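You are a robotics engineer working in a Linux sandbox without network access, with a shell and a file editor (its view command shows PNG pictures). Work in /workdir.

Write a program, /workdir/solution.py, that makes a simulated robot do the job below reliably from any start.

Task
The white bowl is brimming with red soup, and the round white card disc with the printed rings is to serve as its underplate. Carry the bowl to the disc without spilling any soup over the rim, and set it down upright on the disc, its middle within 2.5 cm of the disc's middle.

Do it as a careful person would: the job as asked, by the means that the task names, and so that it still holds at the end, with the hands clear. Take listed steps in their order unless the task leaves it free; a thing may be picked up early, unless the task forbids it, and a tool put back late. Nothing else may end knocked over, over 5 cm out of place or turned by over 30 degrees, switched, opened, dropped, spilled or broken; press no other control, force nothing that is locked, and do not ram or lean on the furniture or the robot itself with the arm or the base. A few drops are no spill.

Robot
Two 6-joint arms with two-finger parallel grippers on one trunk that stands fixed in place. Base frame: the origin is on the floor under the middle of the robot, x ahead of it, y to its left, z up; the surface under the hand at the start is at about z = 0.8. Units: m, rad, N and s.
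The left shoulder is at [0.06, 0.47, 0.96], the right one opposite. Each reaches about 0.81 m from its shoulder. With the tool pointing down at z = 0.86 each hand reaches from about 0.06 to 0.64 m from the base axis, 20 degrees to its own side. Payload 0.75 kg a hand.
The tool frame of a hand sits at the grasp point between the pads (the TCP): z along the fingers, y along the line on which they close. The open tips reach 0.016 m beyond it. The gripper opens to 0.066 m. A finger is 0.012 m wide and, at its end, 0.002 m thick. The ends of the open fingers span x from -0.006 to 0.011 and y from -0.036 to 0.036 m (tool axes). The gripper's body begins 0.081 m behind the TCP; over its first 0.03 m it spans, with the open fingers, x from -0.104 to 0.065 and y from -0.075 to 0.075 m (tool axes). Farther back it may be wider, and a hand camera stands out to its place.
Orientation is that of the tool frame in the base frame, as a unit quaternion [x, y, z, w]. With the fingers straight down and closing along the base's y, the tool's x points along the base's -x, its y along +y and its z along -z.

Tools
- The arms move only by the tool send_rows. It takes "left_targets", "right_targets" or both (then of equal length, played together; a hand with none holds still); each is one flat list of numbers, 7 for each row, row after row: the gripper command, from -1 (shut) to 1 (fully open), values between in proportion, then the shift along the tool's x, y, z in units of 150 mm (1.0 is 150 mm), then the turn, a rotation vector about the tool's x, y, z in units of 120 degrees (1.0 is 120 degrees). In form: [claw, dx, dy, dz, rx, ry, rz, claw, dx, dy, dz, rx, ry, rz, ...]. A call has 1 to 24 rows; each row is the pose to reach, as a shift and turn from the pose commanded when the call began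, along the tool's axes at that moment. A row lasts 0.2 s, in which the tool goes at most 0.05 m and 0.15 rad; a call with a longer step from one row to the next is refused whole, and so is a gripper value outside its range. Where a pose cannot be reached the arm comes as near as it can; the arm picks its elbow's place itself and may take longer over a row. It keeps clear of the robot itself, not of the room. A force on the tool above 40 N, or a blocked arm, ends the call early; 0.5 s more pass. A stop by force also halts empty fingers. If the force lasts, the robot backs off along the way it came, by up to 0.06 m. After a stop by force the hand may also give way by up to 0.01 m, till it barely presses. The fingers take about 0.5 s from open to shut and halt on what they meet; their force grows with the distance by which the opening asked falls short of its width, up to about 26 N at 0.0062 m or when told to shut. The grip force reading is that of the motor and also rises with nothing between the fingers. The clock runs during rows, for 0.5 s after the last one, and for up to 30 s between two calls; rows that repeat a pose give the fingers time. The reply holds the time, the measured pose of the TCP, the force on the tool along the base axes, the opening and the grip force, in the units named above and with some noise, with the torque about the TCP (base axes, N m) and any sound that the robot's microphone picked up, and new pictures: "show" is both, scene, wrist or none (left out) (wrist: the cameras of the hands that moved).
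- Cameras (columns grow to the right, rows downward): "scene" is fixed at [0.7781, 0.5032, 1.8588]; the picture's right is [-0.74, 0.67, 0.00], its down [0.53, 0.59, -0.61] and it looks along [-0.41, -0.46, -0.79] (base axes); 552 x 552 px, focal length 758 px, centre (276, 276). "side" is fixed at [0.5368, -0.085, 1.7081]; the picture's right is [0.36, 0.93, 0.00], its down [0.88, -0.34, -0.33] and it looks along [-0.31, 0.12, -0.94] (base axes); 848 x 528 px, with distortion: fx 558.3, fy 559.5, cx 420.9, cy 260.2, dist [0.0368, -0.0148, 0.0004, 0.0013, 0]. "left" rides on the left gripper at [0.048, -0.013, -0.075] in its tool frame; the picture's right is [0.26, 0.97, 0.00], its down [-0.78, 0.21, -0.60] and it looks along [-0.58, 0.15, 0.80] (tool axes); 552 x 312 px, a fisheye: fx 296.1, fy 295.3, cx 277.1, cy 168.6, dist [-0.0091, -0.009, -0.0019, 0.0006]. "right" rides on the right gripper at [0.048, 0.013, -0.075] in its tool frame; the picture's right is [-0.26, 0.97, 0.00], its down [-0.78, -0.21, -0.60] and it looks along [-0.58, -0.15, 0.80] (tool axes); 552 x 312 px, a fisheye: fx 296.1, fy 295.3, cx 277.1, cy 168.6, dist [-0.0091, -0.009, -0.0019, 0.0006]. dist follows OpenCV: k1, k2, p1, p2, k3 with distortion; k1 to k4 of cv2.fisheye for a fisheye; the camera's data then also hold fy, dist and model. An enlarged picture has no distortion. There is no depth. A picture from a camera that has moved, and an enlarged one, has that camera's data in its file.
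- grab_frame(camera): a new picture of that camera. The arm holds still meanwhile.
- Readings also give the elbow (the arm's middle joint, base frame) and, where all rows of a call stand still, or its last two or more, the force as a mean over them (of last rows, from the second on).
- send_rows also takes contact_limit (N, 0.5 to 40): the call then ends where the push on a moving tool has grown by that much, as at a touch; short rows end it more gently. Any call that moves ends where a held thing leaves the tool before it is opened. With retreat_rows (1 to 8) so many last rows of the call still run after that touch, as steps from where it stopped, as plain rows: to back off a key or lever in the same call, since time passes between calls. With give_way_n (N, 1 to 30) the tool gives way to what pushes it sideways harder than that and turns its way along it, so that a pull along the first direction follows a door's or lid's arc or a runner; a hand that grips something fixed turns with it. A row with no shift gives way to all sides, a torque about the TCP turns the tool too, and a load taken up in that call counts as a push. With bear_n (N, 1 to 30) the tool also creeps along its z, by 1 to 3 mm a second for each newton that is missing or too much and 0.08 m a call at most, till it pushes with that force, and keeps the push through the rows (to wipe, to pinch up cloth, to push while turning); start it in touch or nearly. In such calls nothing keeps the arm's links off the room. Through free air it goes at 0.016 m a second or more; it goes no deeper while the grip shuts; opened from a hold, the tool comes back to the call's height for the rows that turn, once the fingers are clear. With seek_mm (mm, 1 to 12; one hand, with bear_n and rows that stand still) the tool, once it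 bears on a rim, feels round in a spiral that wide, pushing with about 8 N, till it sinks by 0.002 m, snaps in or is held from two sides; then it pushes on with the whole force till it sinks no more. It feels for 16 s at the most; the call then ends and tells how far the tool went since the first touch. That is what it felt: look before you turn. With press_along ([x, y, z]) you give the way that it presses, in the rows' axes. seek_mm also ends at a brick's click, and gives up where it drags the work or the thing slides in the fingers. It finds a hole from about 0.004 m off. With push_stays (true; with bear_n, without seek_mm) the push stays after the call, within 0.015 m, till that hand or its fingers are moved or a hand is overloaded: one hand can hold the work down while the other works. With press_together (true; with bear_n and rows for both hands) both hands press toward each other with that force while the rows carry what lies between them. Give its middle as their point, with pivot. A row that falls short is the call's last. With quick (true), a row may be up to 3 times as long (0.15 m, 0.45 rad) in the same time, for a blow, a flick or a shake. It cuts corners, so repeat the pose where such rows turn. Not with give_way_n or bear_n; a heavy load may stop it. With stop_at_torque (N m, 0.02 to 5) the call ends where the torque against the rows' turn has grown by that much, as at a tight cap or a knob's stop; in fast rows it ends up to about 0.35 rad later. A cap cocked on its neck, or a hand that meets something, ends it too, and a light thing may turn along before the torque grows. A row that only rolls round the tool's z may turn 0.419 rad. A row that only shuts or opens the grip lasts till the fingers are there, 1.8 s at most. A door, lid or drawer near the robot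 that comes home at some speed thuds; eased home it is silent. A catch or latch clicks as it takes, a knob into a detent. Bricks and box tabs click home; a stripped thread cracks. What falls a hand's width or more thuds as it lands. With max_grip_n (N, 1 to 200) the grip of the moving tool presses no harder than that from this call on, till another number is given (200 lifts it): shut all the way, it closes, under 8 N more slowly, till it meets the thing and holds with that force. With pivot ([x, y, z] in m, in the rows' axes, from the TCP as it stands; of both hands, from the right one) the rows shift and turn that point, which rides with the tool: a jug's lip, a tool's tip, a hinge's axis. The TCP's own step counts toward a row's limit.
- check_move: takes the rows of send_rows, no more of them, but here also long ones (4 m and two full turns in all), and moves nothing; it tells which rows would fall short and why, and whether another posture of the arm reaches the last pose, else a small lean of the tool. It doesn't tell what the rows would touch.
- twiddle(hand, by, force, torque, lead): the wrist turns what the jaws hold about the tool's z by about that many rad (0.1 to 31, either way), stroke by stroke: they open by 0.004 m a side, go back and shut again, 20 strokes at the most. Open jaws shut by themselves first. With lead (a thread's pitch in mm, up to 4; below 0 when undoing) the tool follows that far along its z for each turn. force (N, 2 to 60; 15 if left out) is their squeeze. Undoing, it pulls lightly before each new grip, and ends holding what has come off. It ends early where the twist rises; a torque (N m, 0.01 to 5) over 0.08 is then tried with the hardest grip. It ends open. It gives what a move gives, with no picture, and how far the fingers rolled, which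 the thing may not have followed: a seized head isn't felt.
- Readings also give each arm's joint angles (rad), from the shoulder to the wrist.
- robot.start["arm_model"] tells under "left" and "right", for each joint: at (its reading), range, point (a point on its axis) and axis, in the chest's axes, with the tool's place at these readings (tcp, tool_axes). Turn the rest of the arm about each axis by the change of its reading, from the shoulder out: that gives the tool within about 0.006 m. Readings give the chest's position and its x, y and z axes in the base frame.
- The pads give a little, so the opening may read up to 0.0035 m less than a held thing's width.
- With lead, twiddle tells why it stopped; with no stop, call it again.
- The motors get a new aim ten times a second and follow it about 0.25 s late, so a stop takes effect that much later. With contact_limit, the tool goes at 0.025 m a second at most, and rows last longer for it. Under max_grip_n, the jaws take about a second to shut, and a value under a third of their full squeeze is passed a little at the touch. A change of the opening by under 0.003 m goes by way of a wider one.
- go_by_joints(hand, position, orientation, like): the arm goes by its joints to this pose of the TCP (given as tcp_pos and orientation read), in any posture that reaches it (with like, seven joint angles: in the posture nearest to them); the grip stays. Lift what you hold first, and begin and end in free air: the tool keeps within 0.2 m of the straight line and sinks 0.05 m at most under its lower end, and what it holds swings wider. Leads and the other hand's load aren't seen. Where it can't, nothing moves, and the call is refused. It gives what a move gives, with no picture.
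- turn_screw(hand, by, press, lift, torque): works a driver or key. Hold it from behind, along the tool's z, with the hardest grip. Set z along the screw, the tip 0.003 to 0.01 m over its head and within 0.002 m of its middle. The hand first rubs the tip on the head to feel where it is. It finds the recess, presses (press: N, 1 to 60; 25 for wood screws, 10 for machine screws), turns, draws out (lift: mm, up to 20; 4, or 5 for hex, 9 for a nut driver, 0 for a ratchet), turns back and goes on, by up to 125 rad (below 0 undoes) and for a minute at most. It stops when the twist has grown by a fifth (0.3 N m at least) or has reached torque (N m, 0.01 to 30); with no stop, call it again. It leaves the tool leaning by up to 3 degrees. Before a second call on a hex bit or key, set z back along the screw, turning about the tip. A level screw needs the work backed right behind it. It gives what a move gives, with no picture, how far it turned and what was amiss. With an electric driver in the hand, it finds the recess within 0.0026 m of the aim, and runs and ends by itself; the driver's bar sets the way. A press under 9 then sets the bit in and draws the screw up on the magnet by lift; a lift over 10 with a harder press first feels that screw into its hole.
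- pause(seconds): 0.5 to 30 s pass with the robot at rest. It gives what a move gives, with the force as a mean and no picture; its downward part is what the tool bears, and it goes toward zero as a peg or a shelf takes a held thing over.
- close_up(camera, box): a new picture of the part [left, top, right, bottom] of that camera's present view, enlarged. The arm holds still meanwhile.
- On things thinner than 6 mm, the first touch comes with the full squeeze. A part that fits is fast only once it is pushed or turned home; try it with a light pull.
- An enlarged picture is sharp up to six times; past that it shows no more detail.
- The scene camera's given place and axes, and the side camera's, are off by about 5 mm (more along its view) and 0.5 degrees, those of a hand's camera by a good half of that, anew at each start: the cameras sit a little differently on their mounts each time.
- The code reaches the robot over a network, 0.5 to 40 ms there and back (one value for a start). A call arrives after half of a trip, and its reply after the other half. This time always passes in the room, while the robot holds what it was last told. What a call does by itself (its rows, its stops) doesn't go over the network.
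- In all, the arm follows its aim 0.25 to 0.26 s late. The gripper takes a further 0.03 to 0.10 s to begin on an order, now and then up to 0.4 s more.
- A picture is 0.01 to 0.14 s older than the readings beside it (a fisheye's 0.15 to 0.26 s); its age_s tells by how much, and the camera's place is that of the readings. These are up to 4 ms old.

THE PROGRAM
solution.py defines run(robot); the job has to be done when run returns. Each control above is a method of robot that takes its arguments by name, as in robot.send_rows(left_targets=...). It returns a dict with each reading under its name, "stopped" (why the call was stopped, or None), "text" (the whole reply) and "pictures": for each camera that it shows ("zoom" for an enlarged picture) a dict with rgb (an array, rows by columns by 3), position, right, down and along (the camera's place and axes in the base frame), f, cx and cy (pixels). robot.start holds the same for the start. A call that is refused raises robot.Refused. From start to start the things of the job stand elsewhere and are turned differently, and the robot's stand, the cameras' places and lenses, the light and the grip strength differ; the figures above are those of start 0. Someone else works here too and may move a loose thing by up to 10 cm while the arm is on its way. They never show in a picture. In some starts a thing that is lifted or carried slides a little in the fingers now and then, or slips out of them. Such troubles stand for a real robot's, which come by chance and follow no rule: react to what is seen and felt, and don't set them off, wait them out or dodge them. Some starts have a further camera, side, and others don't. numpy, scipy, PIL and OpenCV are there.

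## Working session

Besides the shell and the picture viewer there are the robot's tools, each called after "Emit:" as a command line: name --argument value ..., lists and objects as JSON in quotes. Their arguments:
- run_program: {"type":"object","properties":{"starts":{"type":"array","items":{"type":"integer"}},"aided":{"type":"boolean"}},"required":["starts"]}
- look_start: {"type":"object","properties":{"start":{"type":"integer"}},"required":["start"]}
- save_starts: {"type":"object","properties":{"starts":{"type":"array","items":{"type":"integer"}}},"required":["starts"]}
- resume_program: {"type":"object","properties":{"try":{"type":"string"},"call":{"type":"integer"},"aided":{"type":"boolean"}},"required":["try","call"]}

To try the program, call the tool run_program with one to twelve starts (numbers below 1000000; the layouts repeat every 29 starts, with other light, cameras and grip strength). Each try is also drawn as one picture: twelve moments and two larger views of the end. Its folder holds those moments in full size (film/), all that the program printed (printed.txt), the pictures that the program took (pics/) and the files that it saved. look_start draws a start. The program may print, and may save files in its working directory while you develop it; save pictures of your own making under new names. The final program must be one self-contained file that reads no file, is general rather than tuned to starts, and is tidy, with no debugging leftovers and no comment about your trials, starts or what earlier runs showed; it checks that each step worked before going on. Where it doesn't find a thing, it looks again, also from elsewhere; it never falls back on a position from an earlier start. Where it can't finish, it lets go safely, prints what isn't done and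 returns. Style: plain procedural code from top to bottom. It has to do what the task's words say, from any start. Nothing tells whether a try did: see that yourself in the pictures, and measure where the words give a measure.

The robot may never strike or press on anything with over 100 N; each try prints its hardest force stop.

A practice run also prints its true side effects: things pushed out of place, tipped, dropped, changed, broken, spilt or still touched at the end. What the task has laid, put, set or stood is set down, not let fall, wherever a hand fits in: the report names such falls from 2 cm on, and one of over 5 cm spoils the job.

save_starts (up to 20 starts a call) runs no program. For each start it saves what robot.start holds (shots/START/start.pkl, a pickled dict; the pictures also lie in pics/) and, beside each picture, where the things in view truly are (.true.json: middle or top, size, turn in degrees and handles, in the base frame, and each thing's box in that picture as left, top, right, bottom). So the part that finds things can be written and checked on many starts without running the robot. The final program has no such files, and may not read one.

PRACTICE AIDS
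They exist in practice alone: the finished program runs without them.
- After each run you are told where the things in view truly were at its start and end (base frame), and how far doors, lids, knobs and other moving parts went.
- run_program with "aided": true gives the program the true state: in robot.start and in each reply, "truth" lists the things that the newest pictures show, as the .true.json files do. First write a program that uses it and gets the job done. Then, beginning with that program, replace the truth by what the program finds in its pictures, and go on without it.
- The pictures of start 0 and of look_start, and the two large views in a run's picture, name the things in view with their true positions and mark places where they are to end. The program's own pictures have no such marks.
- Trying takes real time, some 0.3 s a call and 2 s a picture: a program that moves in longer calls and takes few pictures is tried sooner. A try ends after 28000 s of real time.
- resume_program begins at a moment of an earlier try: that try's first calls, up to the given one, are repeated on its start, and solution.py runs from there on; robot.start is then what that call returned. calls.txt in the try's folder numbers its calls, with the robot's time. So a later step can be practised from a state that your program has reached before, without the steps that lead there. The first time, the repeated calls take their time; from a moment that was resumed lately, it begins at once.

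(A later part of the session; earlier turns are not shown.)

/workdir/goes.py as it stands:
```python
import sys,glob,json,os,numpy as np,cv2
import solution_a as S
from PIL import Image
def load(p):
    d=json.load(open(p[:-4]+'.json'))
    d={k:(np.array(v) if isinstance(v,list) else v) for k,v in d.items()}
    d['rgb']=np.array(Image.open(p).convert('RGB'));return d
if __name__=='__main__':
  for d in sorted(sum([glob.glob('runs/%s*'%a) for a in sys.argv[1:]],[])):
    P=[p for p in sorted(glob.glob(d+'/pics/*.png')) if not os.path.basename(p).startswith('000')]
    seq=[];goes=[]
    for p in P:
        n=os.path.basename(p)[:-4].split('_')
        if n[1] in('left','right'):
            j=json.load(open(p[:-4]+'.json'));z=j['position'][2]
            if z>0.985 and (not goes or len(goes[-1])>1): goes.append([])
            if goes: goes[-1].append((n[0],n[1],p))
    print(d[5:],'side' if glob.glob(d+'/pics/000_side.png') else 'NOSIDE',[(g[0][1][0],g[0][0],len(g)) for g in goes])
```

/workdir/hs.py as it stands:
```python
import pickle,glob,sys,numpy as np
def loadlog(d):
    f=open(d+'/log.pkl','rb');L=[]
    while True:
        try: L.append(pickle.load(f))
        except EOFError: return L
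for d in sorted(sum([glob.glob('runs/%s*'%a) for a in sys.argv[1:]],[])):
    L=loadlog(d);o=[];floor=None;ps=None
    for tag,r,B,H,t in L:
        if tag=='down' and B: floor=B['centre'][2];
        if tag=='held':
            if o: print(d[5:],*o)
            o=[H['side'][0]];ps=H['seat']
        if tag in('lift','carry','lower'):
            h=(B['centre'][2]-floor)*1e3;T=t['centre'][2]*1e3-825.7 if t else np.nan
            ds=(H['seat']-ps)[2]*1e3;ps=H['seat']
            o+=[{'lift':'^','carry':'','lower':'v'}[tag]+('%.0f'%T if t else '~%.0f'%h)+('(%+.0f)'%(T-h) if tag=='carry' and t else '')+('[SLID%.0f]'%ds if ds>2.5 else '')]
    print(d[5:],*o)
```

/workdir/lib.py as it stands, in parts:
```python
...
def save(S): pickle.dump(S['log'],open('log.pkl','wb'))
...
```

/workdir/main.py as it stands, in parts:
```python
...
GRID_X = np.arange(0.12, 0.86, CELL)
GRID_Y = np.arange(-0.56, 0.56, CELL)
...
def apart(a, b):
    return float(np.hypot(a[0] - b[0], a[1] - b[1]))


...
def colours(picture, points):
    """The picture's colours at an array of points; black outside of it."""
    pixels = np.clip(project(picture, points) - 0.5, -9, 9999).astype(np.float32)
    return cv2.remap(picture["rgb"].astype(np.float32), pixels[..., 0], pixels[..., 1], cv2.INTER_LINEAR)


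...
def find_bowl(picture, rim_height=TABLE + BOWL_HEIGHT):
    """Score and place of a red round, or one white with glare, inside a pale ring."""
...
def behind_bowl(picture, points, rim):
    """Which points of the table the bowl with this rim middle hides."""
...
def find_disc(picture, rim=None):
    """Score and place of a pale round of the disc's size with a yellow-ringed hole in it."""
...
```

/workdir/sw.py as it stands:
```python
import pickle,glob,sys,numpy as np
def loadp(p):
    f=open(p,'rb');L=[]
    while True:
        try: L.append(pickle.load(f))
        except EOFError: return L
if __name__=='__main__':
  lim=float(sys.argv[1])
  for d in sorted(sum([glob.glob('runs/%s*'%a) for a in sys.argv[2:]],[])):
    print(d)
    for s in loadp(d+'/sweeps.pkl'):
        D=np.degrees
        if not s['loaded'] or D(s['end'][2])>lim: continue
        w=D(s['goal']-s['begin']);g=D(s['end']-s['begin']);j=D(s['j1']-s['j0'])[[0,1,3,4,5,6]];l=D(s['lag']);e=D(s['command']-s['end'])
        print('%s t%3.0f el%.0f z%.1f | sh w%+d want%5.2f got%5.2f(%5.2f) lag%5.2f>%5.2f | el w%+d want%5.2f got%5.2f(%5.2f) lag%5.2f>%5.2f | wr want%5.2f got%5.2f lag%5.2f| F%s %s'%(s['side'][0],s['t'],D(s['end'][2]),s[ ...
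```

Emit:
run_program --starts '[17,75,104,133,162,79]' --aided true

```text
start 17: the program ran to its end; ended at 204 s after 178 calls; force stops 0; side effects: none; picture: runs/041_start17/film.png
truly, at the start (base frame, m): bead bowl middle [0.518, -0.089, 0.826], turned -76.0 degrees; braiding disc middle [0.629, 0.045, 0.801], turned -89.0 degrees
truly, at the end (base frame, m): bead bowl middle [0.624, 0.046, 0.827], turned -47.0 degrees; braiding disc middle [0.632, 0.043, 0.801], turned -88.0 degrees; spray bottle middle [0.355, 0.575, 0.935], turned -180.0 degrees; sponge middle [0.465, 0.575, 0.816]; chasing hammer middle [0.323, -0.747, 0.812], turned 88.0 degrees; gift box lid middle [0.595, 0.305, 0.824], turned -86.0 degrees; silver bangle middle [0.595, 0.48, 0.804], turned -90.0 degrees; steel bench block middle [0.595, -0.52, 0.81], turned -85.0 degrees; gift box middle [0.595, 0.305, 0.815], turned -86.0 degrees; order card middle [0.435, -0.685, 0.8], turned -87.0 degrees; rubber stamp middle [0.59, -0.63, 0.839], turned -10.0 degrees; resin pendant middle [0.663, 0.423, 0.803], turned -30.0 degrees
truly, parts that move: dark bracelet fifth link turns from 0 (shut) to 100 (open) degrees: -0 at the start, -0 to -0 on the way, -0 at the end; dark bracelet fourth link turns from 0 (shut) to 100 (open) degrees: -0 at the start, -0 to -0 on the way, -0 at the end; tweezer leg turns from 0 (shut) to 8 (open) degrees: -0 at the start, -0 to -0 on the way, -0 at the end; dark bracelet eighth link turns from 0 (shut) to 100 (open) degrees: 0 at the start, 0 to 0 on the way, 0 at the end; dark bracelet seventh link turns from 0 (shut) to 100 (open) degrees: -0 at the start, -0 to -0 on the way, -0 at the end; eye pin bag zip turns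 from 0 (shut) to 80 (open) degrees: -0 at the start, -0 to -0 on the way, -0 at the end; dark bracelet last link turns from 0 (shut) to 100 (open) degrees: -0 at the start, -0 to -0 on the way, -0 at the end; earring hook turns from 0 (shut) to 80 (open) degrees: 0 at the start, 0 to 0 on the way, 0 at the end
The bowl stands on the disc, about 6 mm from its middle.

start 75: the program ran to its end; ended at 293 s after 258 calls; force stops 0; side effects: spilled 3 ml or g; spilled 3 ml, and the words allow no drop; something was spilt; picture: runs/041_start75/film.png
truly, at the start (base frame, m): bead bowl middle [0.518, -0.089, 0.826], turned -76.0 degrees; braiding disc middle [0.629, 0.045, 0.801], turned -89.0 degrees
truly, at the end (base frame, m): bead bowl middle [0.626, 0.051, 0.827], turned -48.0 degrees; braiding disc middle [0.631, 0.044, 0.801], turned -89.0 degrees; spray bottle trigger middle [0.392, 0.575, 1.025], turned to -0.0 degrees (shut 0.0, open 20.0); spray bottle middle [0.355, 0.575, 0.935], turned 180.0 degrees; sponge middle [0.465, 0.575, 0.816]; measuring jug middle [0.385, 0.72, 0.872], turned 110.0 degrees; chasing hammer middle [0.323, -0.747, 0.812], turned 88.0 degrees; gift box lid middle [0.595, 0.305, 0.824], turned -86.0 degrees; silver bangle middle [0.595, 0.48, 0.804], turned -90.0 degrees; steel bench block middle [0.595, -0.52, 0.81], turned -85.0 degrees; gift box middle [0.595, 0.305, 0.815], turned -86.0 degrees; order card middle [0.435, -0.685, 0.8], turned -87.0 degrees; resin pendant middle [0.663, 0.423, 0.803], turned -30.0 degrees
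truly, parts that move: spray bottle trigger turns from 0 (shut) to 20 (open) degrees: -0 at the start, -0 to -0 on the way, -0 at the end; eye pin bag zip turns from 0 (shut) to 80 (open) degrees: -0 at the start, -0 to -0 on the way, -0 at the end; dark bracelet last link turns from 0 (shut) to 100 (open) degrees: -0 at the start, -0 to -0 on the way, -0 at the end; earring hook turns from 0 (shut) to 80 (open) degrees: 0 at the start, 0 to 0 on the way, 0 at the end; dark bracelet tenth link turns from 0 (shut) to 100 (open) degrees: -0 at the start, -0 to -0 on the way, -0 at the end; tweezer leg turns from 0 (shut) to 8 (open) degrees: -0 at the start, -0 to -0 on the way, -0 at the end; head pin bag zip turns from 0 (shut) to 80 (open) degrees: -0 at the start, -0 to -0 on the way, -0 at the end; amber bracelet first link turns from 0 (shut) to 100 (open) degrees: -0 at the start, -0 to -0 on the way, -0 at the end
The bowl stands on the disc, about 7 mm from its middle.

start 104: the program ran to its end; ended at 205 s after 182 calls; force stops 0; side effects: none; picture: runs/041_start104/film.png
truly, at the start (base frame, m): bead bowl middle [0.518, -0.089, 0.826], turned -76.0 degrees; braiding disc middle [0.629, 0.045, 0.801], turned -89.0 degrees; gift box lid middle [0.595, 0.305, 0.824], turned -86.0 degrees; gift box middle [0.595, 0.305, 0.815], turned -86.0 degrees; dip dish middle [0.705, 0.25, 0.815], turned -90.0 degrees; copper wire reel middle [0.69, 0.335, 0.81], turned -90.0 degrees; spray bottle middle [0.355, 0.575, 0.935], turned -180.0 degrees; silver bangle middle [0.595, 0.48, 0.804], turned -90.0 degrees; tweezers middle [0.762, 0.107, 0.803], turned -90.0 degrees; tweezer leg middle [0.773, 0.109, 0.803], turned to -0.0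 degrees (shut 0.0, open 8.0); head pin middle [0.763, 0.062, 0.803], turned -90.0 degrees; head pin middle [0.765, 0.057, 0.803], turned -90.0 degrees; head pin middle [0.765, 0.054, 0.803], turned -90.0 degrees; sponge middle [0.465, 0.575, 0.816]
truly, at the end (base frame, m): bead bowl middle [0.622, 0.051, 0.827], turned -47.0 degrees; braiding disc middle [0.63, 0.047, 0.801], turned -88.0 degrees; spray bottle middle [0.355, 0.575, 0.935], turned -180.0 degrees; chasing hammer middle [0.323, -0.747, 0.812], turned 88.0 degrees; gift box lid middle [0.595, 0.305, 0.824], turned -86.0 degrees; steel bench block middle [0.595, -0.52, 0.81], turned -85.0 degrees; gift box middle [0.595, 0.305, 0.815], turned -86.0 degrees; order card middle [0.435, -0.685, 0.8], turned -87.0 degrees; resin pendant middle [0.663, 0.423, 0.803], turned -30.0 degrees
truly, parts that move: tweezer leg turns from 0 (shut) to 8 (open) degrees: -0 at the start, -0 to -0 on the way, -0 at the end; eye pin bag zip turns from 0 (shut) to 80 (open) degrees: -0 at the start, -0 to -0 on the way, -0 at the end; dark bracelet last link turns from 0 (shut) to 100 (open) degrees: -0 at the start, -0 to -0 on the way, -0 at the end; earring hook turns from 0 (shut) to 80 (open) degrees: 0 at the start, 0 to 0 on the way, 0 at the end; dark bracelet tenth link turns from 0 (shut) to 100 (open) degrees: -0 at the start, -0 to -0 on the way, -0 at the end; head pin bag zip turns from 0 (shut) to 80 (open) degrees: -0 at the start, -0 to -0 on the way, -0 at the end; amber bracelet first link turns from 0 (shut) to 100 (open) degrees: -0 at the start, -0 to -0 on the way, -0 at the end
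The bowl stands on the disc, about 10 mm from its middle.

start 133: the program ran to its end; ended at 199 s after 176 calls; force stops 0; side effects: none; picture: runs/041_start133/film.png
truly, at the start (base frame, m): bead bowl middle [0.518, -0.089, 0.826], turned -76.0 degrees; braiding disc middle [0.629, 0.045, 0.801], turned -89.0 degrees
truly, at the end (base frame, m): bead bowl middle [0.622, 0.048, 0.827], turned -47.0 degrees; braiding disc middle [0.631, 0.044, 0.801], turned -88.0 degrees; spray bottle middle [0.355, 0.575, 0.935], turned -180.0 degrees; sponge middle [0.465, 0.575, 0.816]; measuring jug middle [0.385, 0.72, 0.872], turned 110.0 degrees; chasing hammer middle [0.323, -0.747, 0.812], turned 88.0 degrees; gift box lid middle [0.595, 0.305, 0.824], turned -86.0 degrees; silver bangle middle [0.595, 0.48, 0.804], turned -90.0 degrees; steel bench block middle [0.595, -0.52, 0.81], turned -85.0 degrees; gift box middle [0.595, 0.305, 0.815], turned -86.0 degrees; order card middle [0.435, -0.685, 0.8], turned -87.0 degrees; rubber stamp middle [0.59, -0.63, 0.839], turned -10.0 degrees
truly, parts that move: eye pin bag zip turns from 0 (shut) to 80 (open) degrees: -0 at the start, -0 to -0 on the way, -0 at the end; dark bracelet last link turns from 0 (shut) to 100 (open) degrees: -0 at the start, -0 to -0 on the way, -0 at the end; earring hook turns from 0 (shut) to 80 (open) degrees: 0 at the start, 0 to 0 on the way, 0 at the end; dark bracelet tenth link turns from 0 (shut) to 100 (open) degrees: -0 at the start, -0 to -0 on the way, -0 at the end; tweezer leg turns from 0 (shut) to 8 (open) degrees: -0 at the start, -0 to -0 on the way, -0 at the end; head pin bag zip turns from 0 (shut) to 80 (open) degrees: -0 at the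 start, -0 to -0 on the way, -0 at the end
The bowl stands on the disc, about 8 mm from its middle.

start 162: the program ran to its end; ended at 196 s after 175 calls; force stops 0; side effects: none; picture: runs/041_start162/film.png
truly, at the start (base frame, m): bead bowl middle [0.518, -0.089, 0.826], turned -76.0 degrees; braiding disc middle [0.629, 0.045, 0.801], turned -89.0 degrees; gift box lid middle [0.595, 0.305, 0.824], turned -86.0 degrees; gift box middle [0.595, 0.305, 0.815], turned -86.0 degrees; spray bottle trigger middle [0.392, 0.575, 1.025], turned to -0.0 degrees (shut 0.0, open 20.0); spray bottle middle [0.355, 0.575, 0.935], turned -180.0 degrees
truly, at the end (base frame, m): bead bowl middle [0.627, 0.045, 0.827], turned -47.0 degrees; braiding disc middle [0.63, 0.044, 0.801], turned -88.0 degrees; spray bottle middle [0.355, 0.575, 0.935], turned -180.0 degrees; sponge middle [0.465, 0.575, 0.816]; measuring jug middle [0.385, 0.72, 0.872], turned 110.0 degrees; gift box lid middle [0.595, 0.305, 0.824], turned -86.0 degrees; chasing hammer middle [0.323, -0.747, 0.812], turned 88.0 degrees; silver bangle middle [0.595, 0.48, 0.804], turned -90.0 degrees; gift box middle [0.595, 0.305, 0.815], turned -86.0 degrees; steel bench block middle [0.595, -0.52, 0.81], turned -85.0 degrees; order card middle [0.435, -0.685, 0.8], turned -87.0 degrees; rubber stamp middle [0.59, -0.63, 0.839], turned -10.0 degrees; resin pendant middle [0.663, 0.423, 0.803], turned -30.0 degrees
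truly, parts that move: spray bottle trigger turns from 0 (shut) to 20 (open) degrees: -0 at the start, -0 to -0 on the way, -0 at the end; dark bracelet eighth link turns from 0 (shut) to 100 (open) degrees: 0 at the start, 0 to 0 on the way, 0 at the end; dark bracelet seventh link turns from 0 (shut) to 100 (open) degrees: -0 at the start, -0 to -0 on the way, -0 at the end; eye pin bag zip turns from 0 (shut) to 80 (open) degrees: -0 at the start, -0 to -0 on the way, -0 at the end; dark bracelet last link turns from 0 (shut) to 100 (open) degrees: -0 at the start, -0 to -0 on the way, -0 at the end; earring hook turns from 0 (shut) to 80 (open) degrees: 0 at the start, 0 to 0 on the way, 0 at the end; dark bracelet tenth link turns from 0 (shut) to 100 (open) degrees: -0 at the start, -0 to -0 on the way, -0 at the end; tweezer leg turns from 0 (shut) to 8 (open) degrees: -0 at the start, -0 to -0 on the way, -0 at the end
The bowl stands on the disc, about 3 mm from its middle.

start 79: the program ran to its end; ended at 121 s after 108 calls; force stops 0; side effects: none; picture: runs/041_start79/film.png
truly, at the start (base frame, m): bead bowl middle [0.454, -0.054, 0.826], turned 1.0 degrees; braiding disc middle [0.648, 0.108, 0.801], turned -94.0 degrees; gift box lid middle [0.595, 0.355, 0.824], turned -86.0 degrees; gift box middle [0.595, 0.355, 0.815], turned -86.0 degrees; spray bottle trigger middle [0.392, 0.625, 1.025], turned to -0.0 degrees (shut 0.0, open 20.0); dip dish middle [0.705, 0.3, 0.815], turned -90.0 degrees; copper wire reel middle [0.69, 0.385, 0.81], turned -90.0 degrees; spray bottle middle [0.355, 0.625, 0.935], turned 180.0 degrees
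truly, at the end (base frame, m): bead bowl middle [0.652, 0.107, 0.827], turned 19.0 degrees; braiding disc middle [0.649, 0.108, 0.801], turned -94.0 degrees; spray bottle trigger middle [0.392, 0.625, 1.025], turned to -0.0 degrees (shut 0.0, open 20.0); spray bottle middle [0.355, 0.625, 0.935], turned 180.0 degrees; chasing hammer middle [0.323, -0.697, 0.812], turned 88.0 degrees; sponge middle [0.465, 0.625, 0.816]; order card middle [0.435, -0.635, 0.8], turned -87.0 degrees; gift box lid middle [0.595, 0.355, 0.824], turned -86.0 degrees; steel bench block middle [0.595, -0.47, 0.81], turned -85.0 degrees; gift box middle [0.595, 0.355, 0.815], turned -86.0 degrees; rubber stamp middle [0.59, -0.58, 0.839], turned -10.0 degrees; silver bangle middle [0.595, 0.53, 0.804], turned -90.0 degrees; measuring jug middle [0.385, 0.77, 0.872], turned 110.0 degrees
truly, parts that move: spray bottle trigger turns from 0 (shut) to 20 (open) degrees: -0 at the start, -0 to -0 on the way, -0 at the end; tweezer leg turns from 0 (shut) to 8 (open) degrees: -0 at the start, -0 to -0 on the way, -0 at the end; dark bracelet last link turns from 0 (shut) to 100 (open) degrees: -0 at the start, -0 to -0 on the way, -0 at the end; eye pin bag zip turns from 0 (shut) to 80 (open) degrees: -0 at the start, -0 to -0 on the way, -0 at the end; head pin bag zip turns from 0 (shut) to 80 (open) degrees: -0 at the start, -0 to -0 on the way, -0 at the end; amber bracelet first link turns from 0 (shut) to 100 (open) degrees: -0 at the start, -0 to -0 on the way, -0 at the end; amber bracelet second link turns from 0 (shut) to 100 (open) degrees: -0 at the start, -0 to -0 on the way, -0 at the end
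The bowl stands on the disc, about 3 mm from its middle.
```

```bash
cd /workdir; python3 hs.py 041; python3 sm.py 041
```

```text
041_start104 r ^0 ^1 ^3 ^5 7(+0) 3(-0) ^5 ^6 7(-0) v2 v0 v0 v0
041_start104 l ^0 ^1 ^3 ^7 5(+0) 8(+0) 7(-0) 9(-0) 5(+0) 8(+1) 10(+1) v1 v1 v1
041_start133 r ^0 ^1 ^4 ^7 12(-0) 4(+1) ^11 4(-0) v1 v0 v0
041_start133 l ^1 ^4 1(-0) ^4 6(-1) 7(-1) 4(-1) 5(-1) 2(-0) ^13 v10 v5 v4 v1 v1 v1
041_start162 r ^1 ^4 ^6 6(+1) 9(+1) 8(+1) v2 v0 v0 v0
041_start162 l ^3 ^5 3(-0) ^6 ^6 6(-0) 8(-1) 3(-1) 10(-0) 4(-0) 5(-1) v2 v1 v1
041_start17 r ^3 ^5 3(+0) ^10 6(+0) 8(+0) v1 v0 v0
041_start17 l ^0 ^0 ^0 ^1 ^3 ^4 ^6 9(-0) 7(-1) 6(-0) 7(-0) 7(-0) 7(+0) 1(-1) ^9 v1 v1 v1
041_start75 r ^0 ^0 ^1 ^3 ^6 ^10[SLID6] v1 v0 v0
041_start75 r ^0 ^0 ^2 ^2 ^3 ^5 8(-0) 7(-0) 8(+1) v5 v1 v0 v0 v0
041_start75 l ^0 ^0 ^0 ^2 ^4 ^5 5(-0) 7(-1) 7(-0) 4(-0) 7(-1) 2(-1) ^9 2(+0)[SLID7] ^6 v2 v1 v1
041_start79 l ^0 ^3 ^4 ^6 10(+2) 6(+2) 9(+2) 11(+2) 8(+2) 8(+2) 7(+1) 9(+2) v3 v2 v1 v1
041_start104 t-3/1 l0/1 h0/0 [r op4.2/33 cx0.9 el83] t1/2 l0/1 h0/1 [l op3.7/33 cx3.1 el72] esttilt1.7 Fmax27 elmin34 nmin33/26 tilt2 z3..10 downs3 STOPPED*1 plan*2 miss 173.1,173.6,10.4
041_start133 t-2/2 l-2/2 h0/1 [r op3.5/33 cx-0.5 el81] t0/5 l0/2 h0/1 [l op3.4/33 cx3.1 el70] esttilt1.0 Fmax28 elmin38 nmin27/24 tilt2 z1..12 downs2 STOPPED*2 plan*2 miss 175.8,174.6,8.2
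041_start162 t-1/1 l-2/3 h-1/0 [r op3.2/33 cx0.8 el82] t0/1 l0/1 h-1/1 [l op3.5/33 cx4.3 el73] esttilt1.3 Fmax29 elmin35 nmin34/24 tilt2 z3..10 downs2 STOPPED*2 refits*1 plan*2 miss 172.9,165.9,3.4
041_start17 t-1/1 l-2/2 h-1/2 [r op3.2/33 cx0.9 el83] t1/1 l0/1 h0/1 [l op3.7/33 cx2.7 el73] esttilt1.1 Fmax31 elmin36 nmin33/24 tilt1 z1..9 downs2 STOPPED*1 plan*2 miss 172.3,168.6,5.7
041_start75 t-3/2 l-1/2 h0/1 [r op3.6/33 cx0.1 el82] t1/1 l0/1 h0/1 [r op3.6/33 cx6.3 el83] t4/4 l1/1 h-1/1 [l op3.6/33 cx-0.3 el73] esttilt1.3 Fmax25 elmin34 nmin34/22 tilt2 z2..8 downs3 refits*2 GRIP GAVE*1 plan*2 miss 173.9,177.1,168.8,6.8
041_start79 t2/1 l1/1 h1/1 [l op4.6/33 cx-0.2 el59] esttilt1.0 Fmax28 elmin38 nmin32/28 tilt2 z6..11 downs1 STOPPED*1 plan*1 miss 254.0,2.8
```

```bash
cd /workdir; grep -v '^look\|^standing\|^h100\|^h45' runs/041_start75/log.txt | cut -c1-190 | sed -n '5,16p;40,70p'; python3 sw.py 58 041_start75 | cut -c1-170; python3 - <<'E'
from sw import loadp
L=loadp('runs/041_start75/log.pkl');print(L[-1][4])
E
```

```text
held r t35 z840.6 el82 lag [-1.4 0.3 -0.1] F20 op3.6/33 | n 34 40 tilt [ 0.5 -0.7] c [ 0.1 55.6 5. ] [ 0.1 15.4] at [518 -79 852] | [521 -89 826] 0 -80.0
lift r t38 z841.6 el82 lag [-2.1 0.4 -0.3] F11 op3.6/33 | n 35 40 tilt [-0. -0.2] c [ 0.2 55.5 4.6] [ 0.2 15.3] at [515 -81 853] | [518 -90 826] 1 -80.0
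lift r t41 z842.4 el82 lag [-2.3 0.3 -0.3] F11 op3.6/33 | n 40 40 tilt [0. 0.4] c [ 0.2 55.8 5.2] [ 0.3 15.4] at [515 -82 853] | [517 -92 826] 1 -80.0
lift r t44 z843.5 el82 lag [-2.3 0. -0.2] F20 op3.6/33 | n 41 41 tilt [-0.3 0.7] c [ 0.6 55.9 6.4] [ 0.5 15.9] at [513 -82 852] | [516 -92 827] 2 -80.0
lift r t47 z845.1 el82 lag [-2.5 0.2 -0.7] F7 op3.6/33 | n 39 38 tilt [-0. 0.5] c [ 0.9 56.1 6.5] [ 0.7 16. ] at [516 -81 855] | [518 -92 829] 1 -80.0
lift r t50 z847.5 el82 lag [-2.6 0.1 -0.3] F23 op3.6/33 | n 35 36 tilt [-0.1 0.1] c [ 0.7 56.3 6.9] [ 0.7 15.8] at [516 -80 857] | [519 -91 832] 1 -80.0
refits [(21, 35), (24, 32), (34, 36)]
lift r t54 z857.1 el83 lag [-1.8 -0.1 0.1] F13 op3.6/33 | n 34 36 tilt [ 0.5 -1.1] c [ 0.9 56.1 13.2] [ 1.2 15.9] at [518 -79 862] | [521 -89 836] 0 -80.0
GRIP GAVE
lower r t57 z849.5 el84 lag [ 0. -0.1 -0.1] F10 op3.6/34 | n 39 34 tilt [-0.2 0.3] c [ 0.4 56. 12.9] [ 1.1 15.2] at [510 -84 852] | [512 -94 827] 2 -81.0
lower r t60 z849.0 el83 lag [ 0.2 -0. -0.6] F8 op3.6/33 | n 39 35 tilt [0.1 0.1] c [ 0.3 56.1 13.5] [ 1.2 15.2] at [512 -82 852] | [514 -93 826] 1 -80.0
lower r t63 z847.6 el83 lag [ 0.3 0.2 -0.6] F11 op3.6/33 | n 39 38 tilt [ 0.2 -0.7] c [ 0.2 55.9 12.5] [ 1.2 14.8] at [513 -82 851] | [515 -92 826] 1 -80.0
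SURVEY [0.463 0.003 0.852] [0.625 0.053 0.803] miss 168.8
down l t181 z847.1 el61 lag [ 0.5 -0.3 0.1] F23 op31.8/0 | n 51 46 tilt [0.3 0. ] c [ 4.2 -54.1 0.5] [-0.5 -6.7] at [468 -4 854] | [467 -6 826] 0 -69.0
touch l t184 z847.4 el60 lag [ 0.2 0.3 -0.3] F5 op5.5/4 | [470 -3 826] 0 -65.0
laid l t189 z841.1 el72 lag [-2.1 1.2 -0.9] F23 op3.9/4 | [471 -4 826] 0 -64.0
held l t196 z841.1 el73 lag [-1.7 0.4 -0.1] F18 op3.6/33 | n 39 41 tilt [0.4 0.2] c [ -0.3 -53.7 2.5] [ 0.8 -15.6] at [471 0 855] | [470 -3 826] 0 -65.0
lift l t199 z841.9 el73 lag [-2.2 0.2 -0. ] F13 op3.6/33 | n 39 39 tilt [ 0.3 -0. ] c [ -0.2 -53.4 2.7] [ 0.6 -15.5] at [470 1 855] | [469 -2 826] 0 -64.0
lift l t202 z842.4 el73 lag [-2.5 0.2 0.1] F17 op3.6/33 | n 39 40 tilt [ 0.2 -0.5] c [ -0.3 -53.7 3.4] [ 0.5 -15.8] at [470 1 855] | [468 -2 826] 1 -64.0
lift l t205 z843.6 el73 lag [-2.7 0.3 -0.5] F14 op3.6/33 | n 40 41 tilt [ 0.1 -1.1] c [ -0.5 -53.6 3.1] [ 0.4 -16.2] at [469 2 856] | [467 -1 826] 2 -64.0
lift l t208 z844.6 el74 lag [-2.7 0.1 -0.6] F10 op3.6/33 | n 38 39 tilt [ 0.3 -0.8] c [ -0.8 -53.7 3.3] [ 0.6 -16.5] at [470 1 857] | [469 -2 828] 1 -64.0
lift l t211 z846.2 el73 lag [-3. 0.4 -0.8] F20 op3.6/33 | n 38 40 tilt [-0. -0.1] c [ -0.4 -53.4 3.2] [ 0.7 -16.4] at [471 -2 859] | [469 -5 830] 1 -64.0
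lift l t214 z847.9 el74 lag [-3. 0.2 -0.2] F22 op3.6/33 | n 39 42 tilt [-0.3 -0.6] c [ -0.6 -53.6 3.6] [ 0.6 -16.4] at [469 -1 860] | [467 -4 831] 1 -64.0
plan [0.63 0.048 0.805] None
carry l t218 z847.3 el69 lag [-0.2 -0.2 -0.5] F11 op3.6/33 | n 40 39 tilt [-0.3 -0.8] c [ -0.9 -53.8 3.6] [ 0.5 -16.6] at [497 9 860] | [496 6 831] 1 -58.0
carry l t222 z849.2 el64 lag [-0.1 -0.6 -0.3] F24 op3.6/33 | n 39 42 tilt [-0. -0.2] c [ -0.5 -53.7 3.5] [ 0.6 -16.5] at [530 21 862] | [529 18 833] 1 -55.0
carry l t226 z848.9 el57 lag [-0.1 -0.6 -0.3] F25 op3.6/33 | n 38 36 tilt [ 0.1 -0.4] c [ -0.6 -53.7 3.7] [ 0.5 -16.7] at [562 31 862] | [561 28 833] 1 -52.0
carry l t233 z845.8 el50 lag [-0.8 1.3 -1.2] F3 op3.6/33 | n 38 30 tilt [-0.1 -0.5] c [ -0.6 -53.7 3.2] [ 0.4 -17. ] at [582 37 859] | [581 33 830] 1 -51.0
carry l t241 z848.8 el45 lag [-0.3 0.5 -0.8] F3 op3.6/33 | n 39 33 tilt [-0. -0.2] c [ -0.8 -53.5 3.2] [ 0.1 -16.8] at [598 42 862] | [597 39 833] 0 -50.0
carry l t248 z844.4 el39 lag [-1.1 1.2 -1.1] F7 op3.6/33 | n 39 34 tilt [-0.1 -0.6] c [ -0.7 -53.4 3.2] [ 0.2 -16.8] at [611 45 857] | [610 42 828] 1 -49.0
lift l t252 z850.1 el38 lag [-2.1 0.7 -1. ] F16 op3.6/33 | n 37 39 tilt [0. 0.4] c [ -1. -53.5 3.3] [ 0.4 -16.6] at [615 45 864] | [615 42 835] 0 -49.0
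carry l t258 z848.7 el35 lag [-0.7 0.8 -1.1] F22 op3.6/33 | n 41 38 tilt [-1. 0.8] c [ -0.2 -54.1 9.9] [ -0.3 -16.6] at [625 49 856] | [624 46 828] 2 -48.0
lift l t262 z853.5 el34 lag [-1.9 -0.2 -0.2] F14 op3.6/33 | n 42 37 tilt [-0.4 0.1] c [ -0.4 -53.8 10.1] [ -0.4 -16.3] at [625 53 860] | [624 51 832] 1 -48.0
lower l t265 z848.3 el34 lag [-0.8 0.4 -0.6] F9 op3.6/33 | n 36 32 tilt [-0.5 0.6] c [ -0.6 -54. 9.6] [ -0.6 -16. ] at [626 53 855] | [625 50 828] 1 -48.0
lower l t268 z847.9 el35 lag [-0.3 0. -0.3] F22 op3.6/33 | n 36 36 tilt [0.1 0.5] c [ -0.7 -53.9 8.9] [ -0.3 -15.7] at [624 54 855] | [623 51 827] 0 -48.0
lower l t271 z847.8 el34 lag [-0.4 0.6 -0.8] F25 op3.6/33 | n 36 32 tilt [0.1 0.7] c [ -1. -53.6 9.6] [ -0.3 -15.6] at [626 54 855] | [626 51 827] 0 -48.0
open l t274 z847.4 el34 lag [-0.8 1.4 -1. ] F14 op11.8/0 | [626 51 827] 0 -48.0
SURVEY [0.625 0.054 0.854] [0.629 0.048 0.805] miss 6.8
runs/041_start75
l t225 el57 z848.9 | sh w+1 want 3.93 got 3.96( 4.01) lag-0.03>-0.05 | el w-1 want-7.47 got-7.46(-7.51) lag-0.62>-0.63 | wr want 3.52 got 3.52 lag-0.23| F[-20  17  -1] 
l t230 el49 z887.7 | sh w+0 want-0.01 got-0.07(-0.17) lag-1.25>-1.19 | el w-1 want-7.29 got-7.35(-7.22) lag-0.63>-0.57 | wr want 7.23 got 7.05 lag-0.06| F[-15  12  -8] 
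l t232 el50 z846.3 | sh w+1 want 2.96 got 3.56( 3.67) lag-0.05>-0.65 | el w+1 want 1.75 got 1.16( 0.92) lag 0.51> 1.09 | wr want-4.48 got-4.39 lag-1.03| F[ 2 -2  3] 
l t237 el42 z891.9 | sh w+0 want-0.01 got-0.29(-0.29) lag-1.85>-1.57 | el w-1 want-7.16 got-8.19(-8.19) lag-0.57> 0.46 | wr want 7.02 got 7.75 lag-0.79| F[-19  15  -9] 
l t240 el45 z849.3 | sh w+1 want 2.84 got 2.46( 2.46) lag-0.65>-0.26 | el w+1 want 2.71 got 3.39( 3.21) lag 1.09> 0.41 | wr want-5.11 got-5.52 lag-0.63| F[ 2 -2  2] 
l t245 el38 z890.8 | sh w+0 want-0.01 got-0.38(-0.17) lag-1.46>-1.10 | el w-1 want-7.33 got-7.32(-7.56) lag 0.41> 0.40 | wr want 7.34 got 7.64 lag-0.92| F[-24  18  -8] 
l t248 el39 z845.5 | sh w+1 want 3.28 got 4.02( 3.90) lag-0.26>-1.01 | el w+1 want 1.66 got 0.81( 1.09) lag 0.46> 1.31 | wr want-4.88 got-4.50 lag-1.30| F[ 4 -4  1] 
l t251 el38 z850.1 | sh w+0 want-0.00 got-0.06( 0.00) lag-2.21>-2.15 | el w-1 want-0.44 got-0.80(-0.80) lag 0.40> 0.77 | wr want 0.06 got-0.02 lag-1.06| F[ 12 -11  -4] 
l t255 el34 z878.3 | sh w+0 want-0.01 got-0.39(-0.29) lag-2.21>-1.83 | el w-1 want-5.73 got-4.64(-4.70) lag 0.77>-0.32 | wr want 5.83 got 5.04 lag 0.01| F[-17  12  -9] 
l t258 el34 z848.8 | sh w+1 want 2.58 got 2.41( 2.29) lag-1.01>-0.83 | el w+1 want 0.59 got 0.85( 1.09) lag 1.31> 1.04 | wr want-2.99 got-2.90 lag-1.39| F[-20  14  -1] 
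l t260 el34 z853.2 | sh w+0 want-0.00 got-0.02(-0.11) lag-2.03>-2.01 | el w-1 want-0.84 got-1.01(-0.92) lag-0.32>-0.16 | wr want 1.56 got 1.94 lag-0.37| F[-12   8  -8] 
l t264 el34 z848.6 | sh w+1 want 0.29 got 0.28( 0.11) lag-0.83>-0.83 | el w+1 want-0.00 got 0.43( 0.69) lag 1.04> 0.62 | wr want-0.24 got-0.93 lag-0.70| F[ 8 -6  0] 
l t267 el35 z847.9 | sh w+1 want 0.21 got-0.31(-0.23) lag-0.83>-0.32 | el w+1 want 0.00 got 0.59( 0.23) lag 0.62> 0.03 | wr want 0.24 got 0.13 lag-0.26| F[-19  12  -2] 
l t270 el34 z847.8 | sh w+1 want 0.29 got 0.32( 0.11) lag-0.32>-0.34 | el w+1 want-0.00 got-0.53( 0.00) lag 0.03> 0.55 | wr want-0.29 got-0.20 lag-0.80| F[-22  15   0] 
{'name': 'bead bowl', 'centre': [0.626, 0.051, 0.827], 'size': [0.12, 0.117, 0.051], 'yaw': -48.0, 'tilt': 0, 'foot_top_z': [0.801, 0.853]}
```

View /workdir/runs/041_start75/film.png

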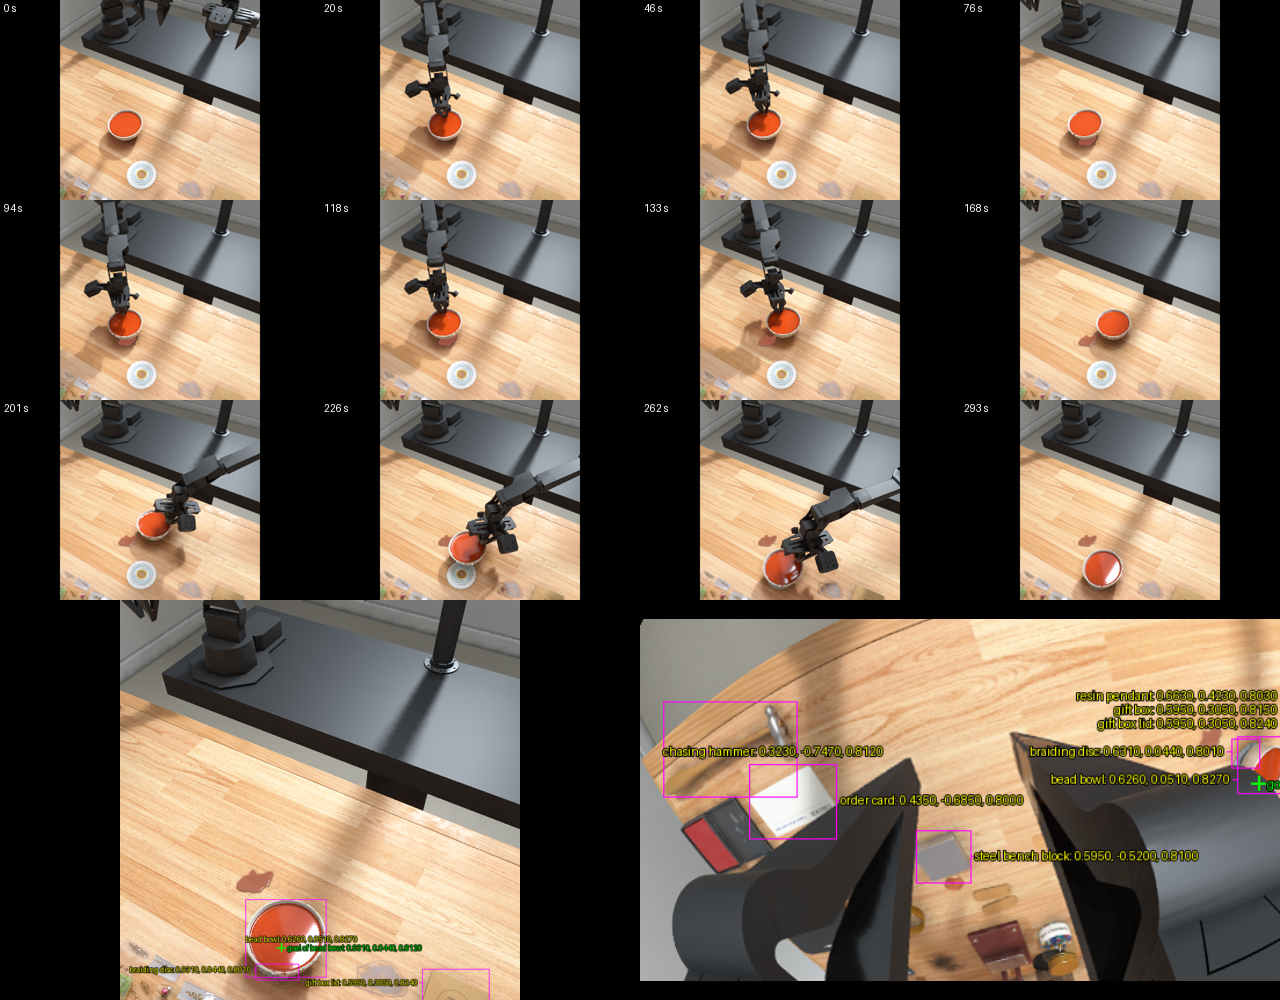

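```bash
cd /workdir; grep -n grab runs/041_start75/calls.txt | sed -n 9,26p; ls runs/041_start75/pics/*right.png | sed -n 8,22p; python3 - <<'E'
import glob
from PIL import Image,ImageDraw
P=sorted(glob.glob('runs/041_start75/pics/*_right.png'))[10:18]
im=Image.new('RGB',(552*3,312*3))
for i,p in enumerate(P):
    t=Image.open(p).convert('RGB');ImageDraw.Draw(t).text((5,5),p[-13:],fill='yellow');im.paste(t,(i%3*552,i//3*312))
im.save('v/s75.png')
E
```

```text
28:28 38.1 s grab_frame
31:31 41.1 s grab_frame
34:34 44.1 s grab_frame
37:37 47.0 s grab_frame
40:40 50.0 s grab_frame
43:43 53.0 s grab_frame
45:45 54.1 s grab_frame
48:48 57.1 s grab_frame
51:51 60.1 s grab_frame
54:54 63.1 s grab_frame
58:58 66.3 s grab_frame
63:63 76.1 s grab_frame
64:64 76.4 s grab_frame
67:67 81.9 s grab_frame
69:69 84.6 s grab_frame
72:72 90.5 s grab_frame
75:75 94.3 s grab_frame
77:77 99.1 s grab_frame
runs/041_start75/pics/033_right.png
runs/041_start75/pics/037_right.png
runs/041_start75/pics/040_right.png
runs/041_start75/pics/044_right.png
runs/041_start75/pics/047_right.png
runs/041_start75/pics/051_right.png
runs/041_start75/pics/053_right.png
runs/041_start75/pics/057_right.png
runs/041_start75/pics/060_right.png
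runs/041_start75/pics/064_right.png
runs/041_start75/pics/068_right.png
runs/041_start75/pics/080_right.png
runs/041_start75/pics/082_right.png
runs/041_start75/pics/086_right.png
runs/041_start75/pics/090_right.png
```

View /workdir/v/s75.png

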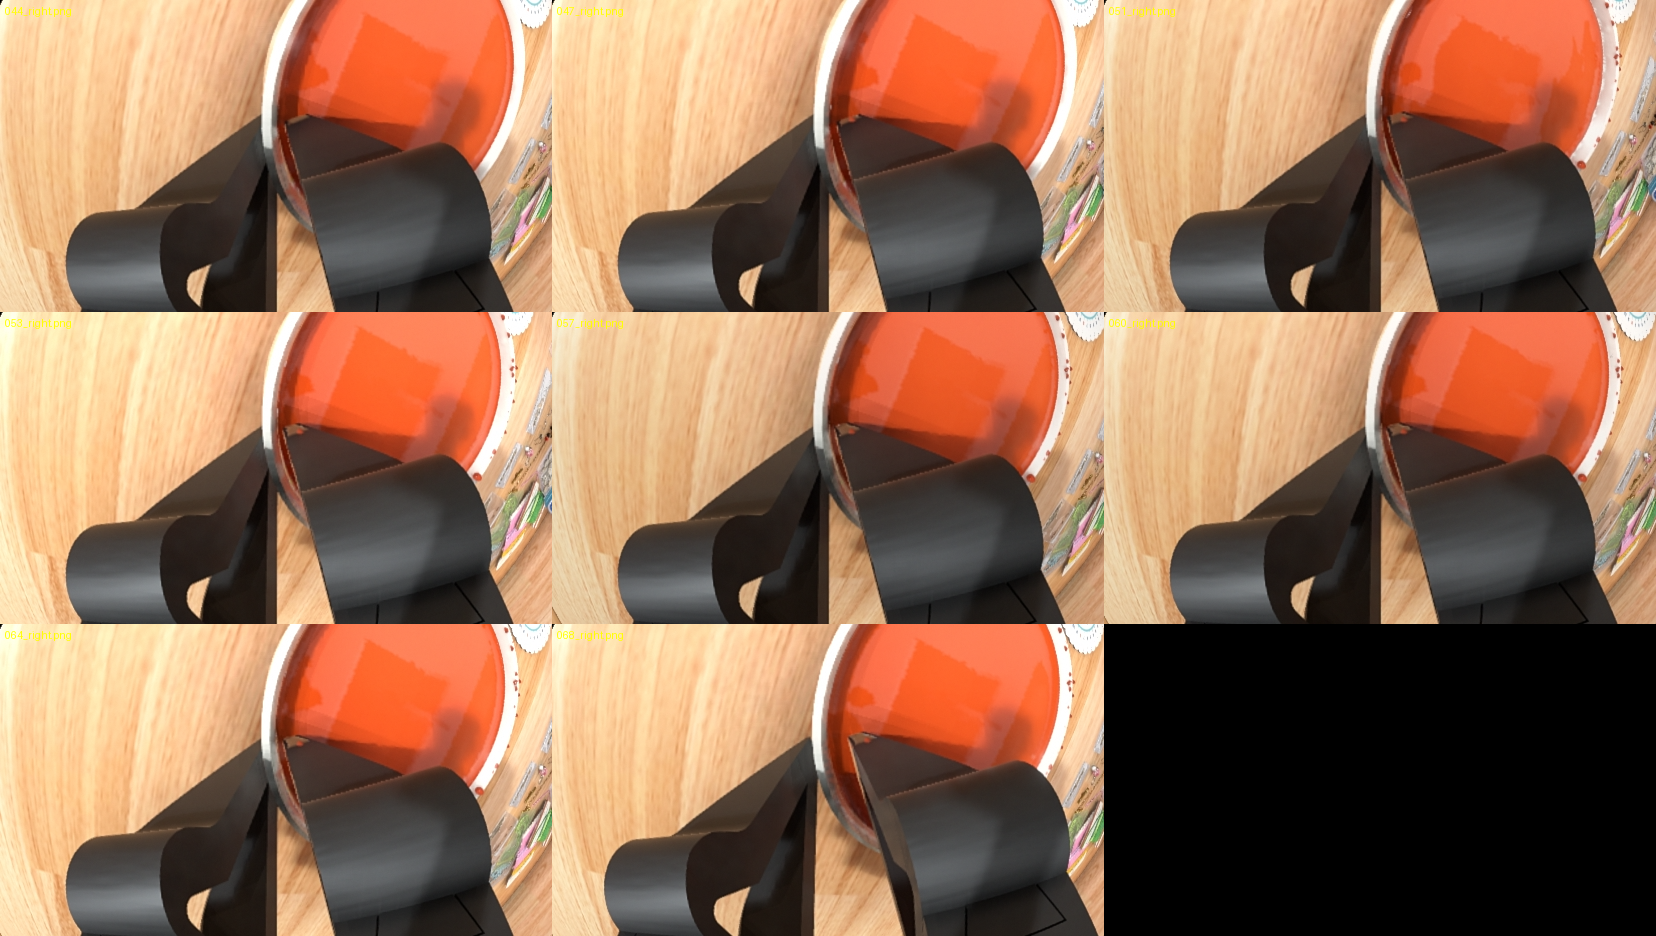

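```bash
cd /workdir; cat ends.py | head -20; cat > fol3.py <<'E'
import sys,glob,os,numpy as np,final_b as S,pickle
from goes import load
# cache: plan views near the bowl wherever the disc's middle is hidden
D=[]
for d in sorted(glob.glob('runs/03[125678]_*')+glob.glob('runs/041_*')):
    for cam in('scene','side'):
        last=None;ps=sorted(glob.glob(d+'/pics/*_%s.png'%cam))[1:]
        for p in ps:
            P=load(p);final=p==ps[-1]
            sb,rim=S.find_bowl(P,0.851 if final else 0.857);rim=rim if sb>0.36 else None
            sd,disc=S.find_disc(P,rim)
            if sd>0.36: last=disc;continue
            if rim is None or last is None or S.apart(rim,last)>0.11: continue
            D.append((d[5:],cam,p,final,rim,last))
pickle.dump(D,open('fol3.pkl','wb'));print(len(D),sum(x[3] for x in D))
E
time python3 fol3.py; nproc
```

```text
import sys,glob,numpy as np,solution as S
from goes import load
from PIL import Image,ImageDraw
D=sorted(sum([glob.glob('runs/%s*'%a) for a in sys.argv[1:]],[]))
W,H=370,330
im=Image.new('RGB',(4*W,((len(D)+3)//4)*H))
for i,d in enumerate(D):
    ps=sorted(glob.glob(d+'/pics/*_side.png')) or sorted(glob.glob(d+'/pics/*_scene.png'))
    P=load(ps[-1])
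    X=np.linspace(0.2,0.68,H);Y=np.linspace(-0.29,0.25,W)
    pts=np.stack(np.broadcast_arrays(X[:,None],Y[None,:],0.8),-1)
    t=Image.fromarray(S.colours(P,pts).clip(0,255).astype(np.uint8));ImageDraw.Draw(t).text((4,4),d[5:],fill='blue')
    im.paste(t,(i%4*W,i//4*H))
im.save('v/ends.png')
416 117
2
real	6m44.475s
user	6m18.583s
sys	0m23.536s
```

```bash
cd /workdir; cat > fol4.py <<'E'
import numpy as np,final_b as S,pickle,os
from goes import load
D=pickle.load(open('fol3.pkl','rb'));C=[]
for name,cam,p,final,rim,last in D:
    P=load(p)
    pts=np.stack(np.broadcast_arrays(S.GRID_X[:,None],S.GRID_Y[None,:],S.DISC_TOP),-1)
    rgb=S.colours(P,pts);shown=rgb.max(2)>0;tone=np.log(rgb+4)
    wood=shown&(tone[...,0]>tone[...,2]+0.1)&(tone[...,0]<tone[...,1]+0.6);tone-=np.median(tone[wood],0)
    a=int((last[0]-S.GRID_X[0])/S.CELL);b=int((last[1]-S.GRID_Y[0])/S.CELL);sl=np.s_[a-60:a+60,b-60:b+60]
    C.append(dict(name=name,cam=cam,p=p,final=final,rim=rim,last=last,rgb=rgb[sl],tone=tone[sl],pts=pts[sl],eye=P['position']))
pickle.dump(C,open('fol4.pkl','wb'))
E
python3 fol4.py; cat > fol5.py <<'E'
import numpy as np,final_b as S,pickle
from PIL import Image,ImageDraw
C=[c for c in pickle.load(open('fol4.pkl','rb')) if c['final'] and c['cam']=='scene']
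C=[c for c in C if c['name']=='036_start104']+C[:23]
W=130;im=Image.new('RGB',(12*W,6*W))
for i,c in enumerate(C):
    t=c['tone'];hid=S.behind_bowl({'position':c['eye']},c['pts'],c['rim']);sl=np.s_[20:100,20:100]
    pale=np.clip((t[...,2]-t[...,0]-0.08)/0.25,0,1)
    p2=pale*np.clip((t[...,1]+0.8)/0.3,0,1)*(t.max(2)>-0.85)
    for k,m in enumerate((c['rgb'].clip(0,255),np.where(hid[...,None],[0,0,120],p2[...,None]*255*np.ones(3)),np.where(hid[...,None],[0,0,120],pale[...,None]*255*np.ones(3)))):
        x=Image.fromarray(m[sl].astype(np.uint8)).resize((W,W));ImageDraw.Draw(x).text((2,2),c['name'][4:],fill='green');im.paste(x,(i%12*W,(i//12*3+k)*W))
im.save('v/cres.png')
E
python3 fol5.py
```

```text
bash:  4464 Killed                     python3 fol4.py
Traceback (most recent call last):
  File "/workdir/fol5.py", line 3, in <module>
    C=[c for c in pickle.load(open('fol4.pkl','rb')) if c['final'] and c['cam']=='scene']
                              ~~~~^^^^^^^^^^^^^^^^^
FileNotFoundError: [Errno 2] No such file or directory: 'fol4.pkl'
```

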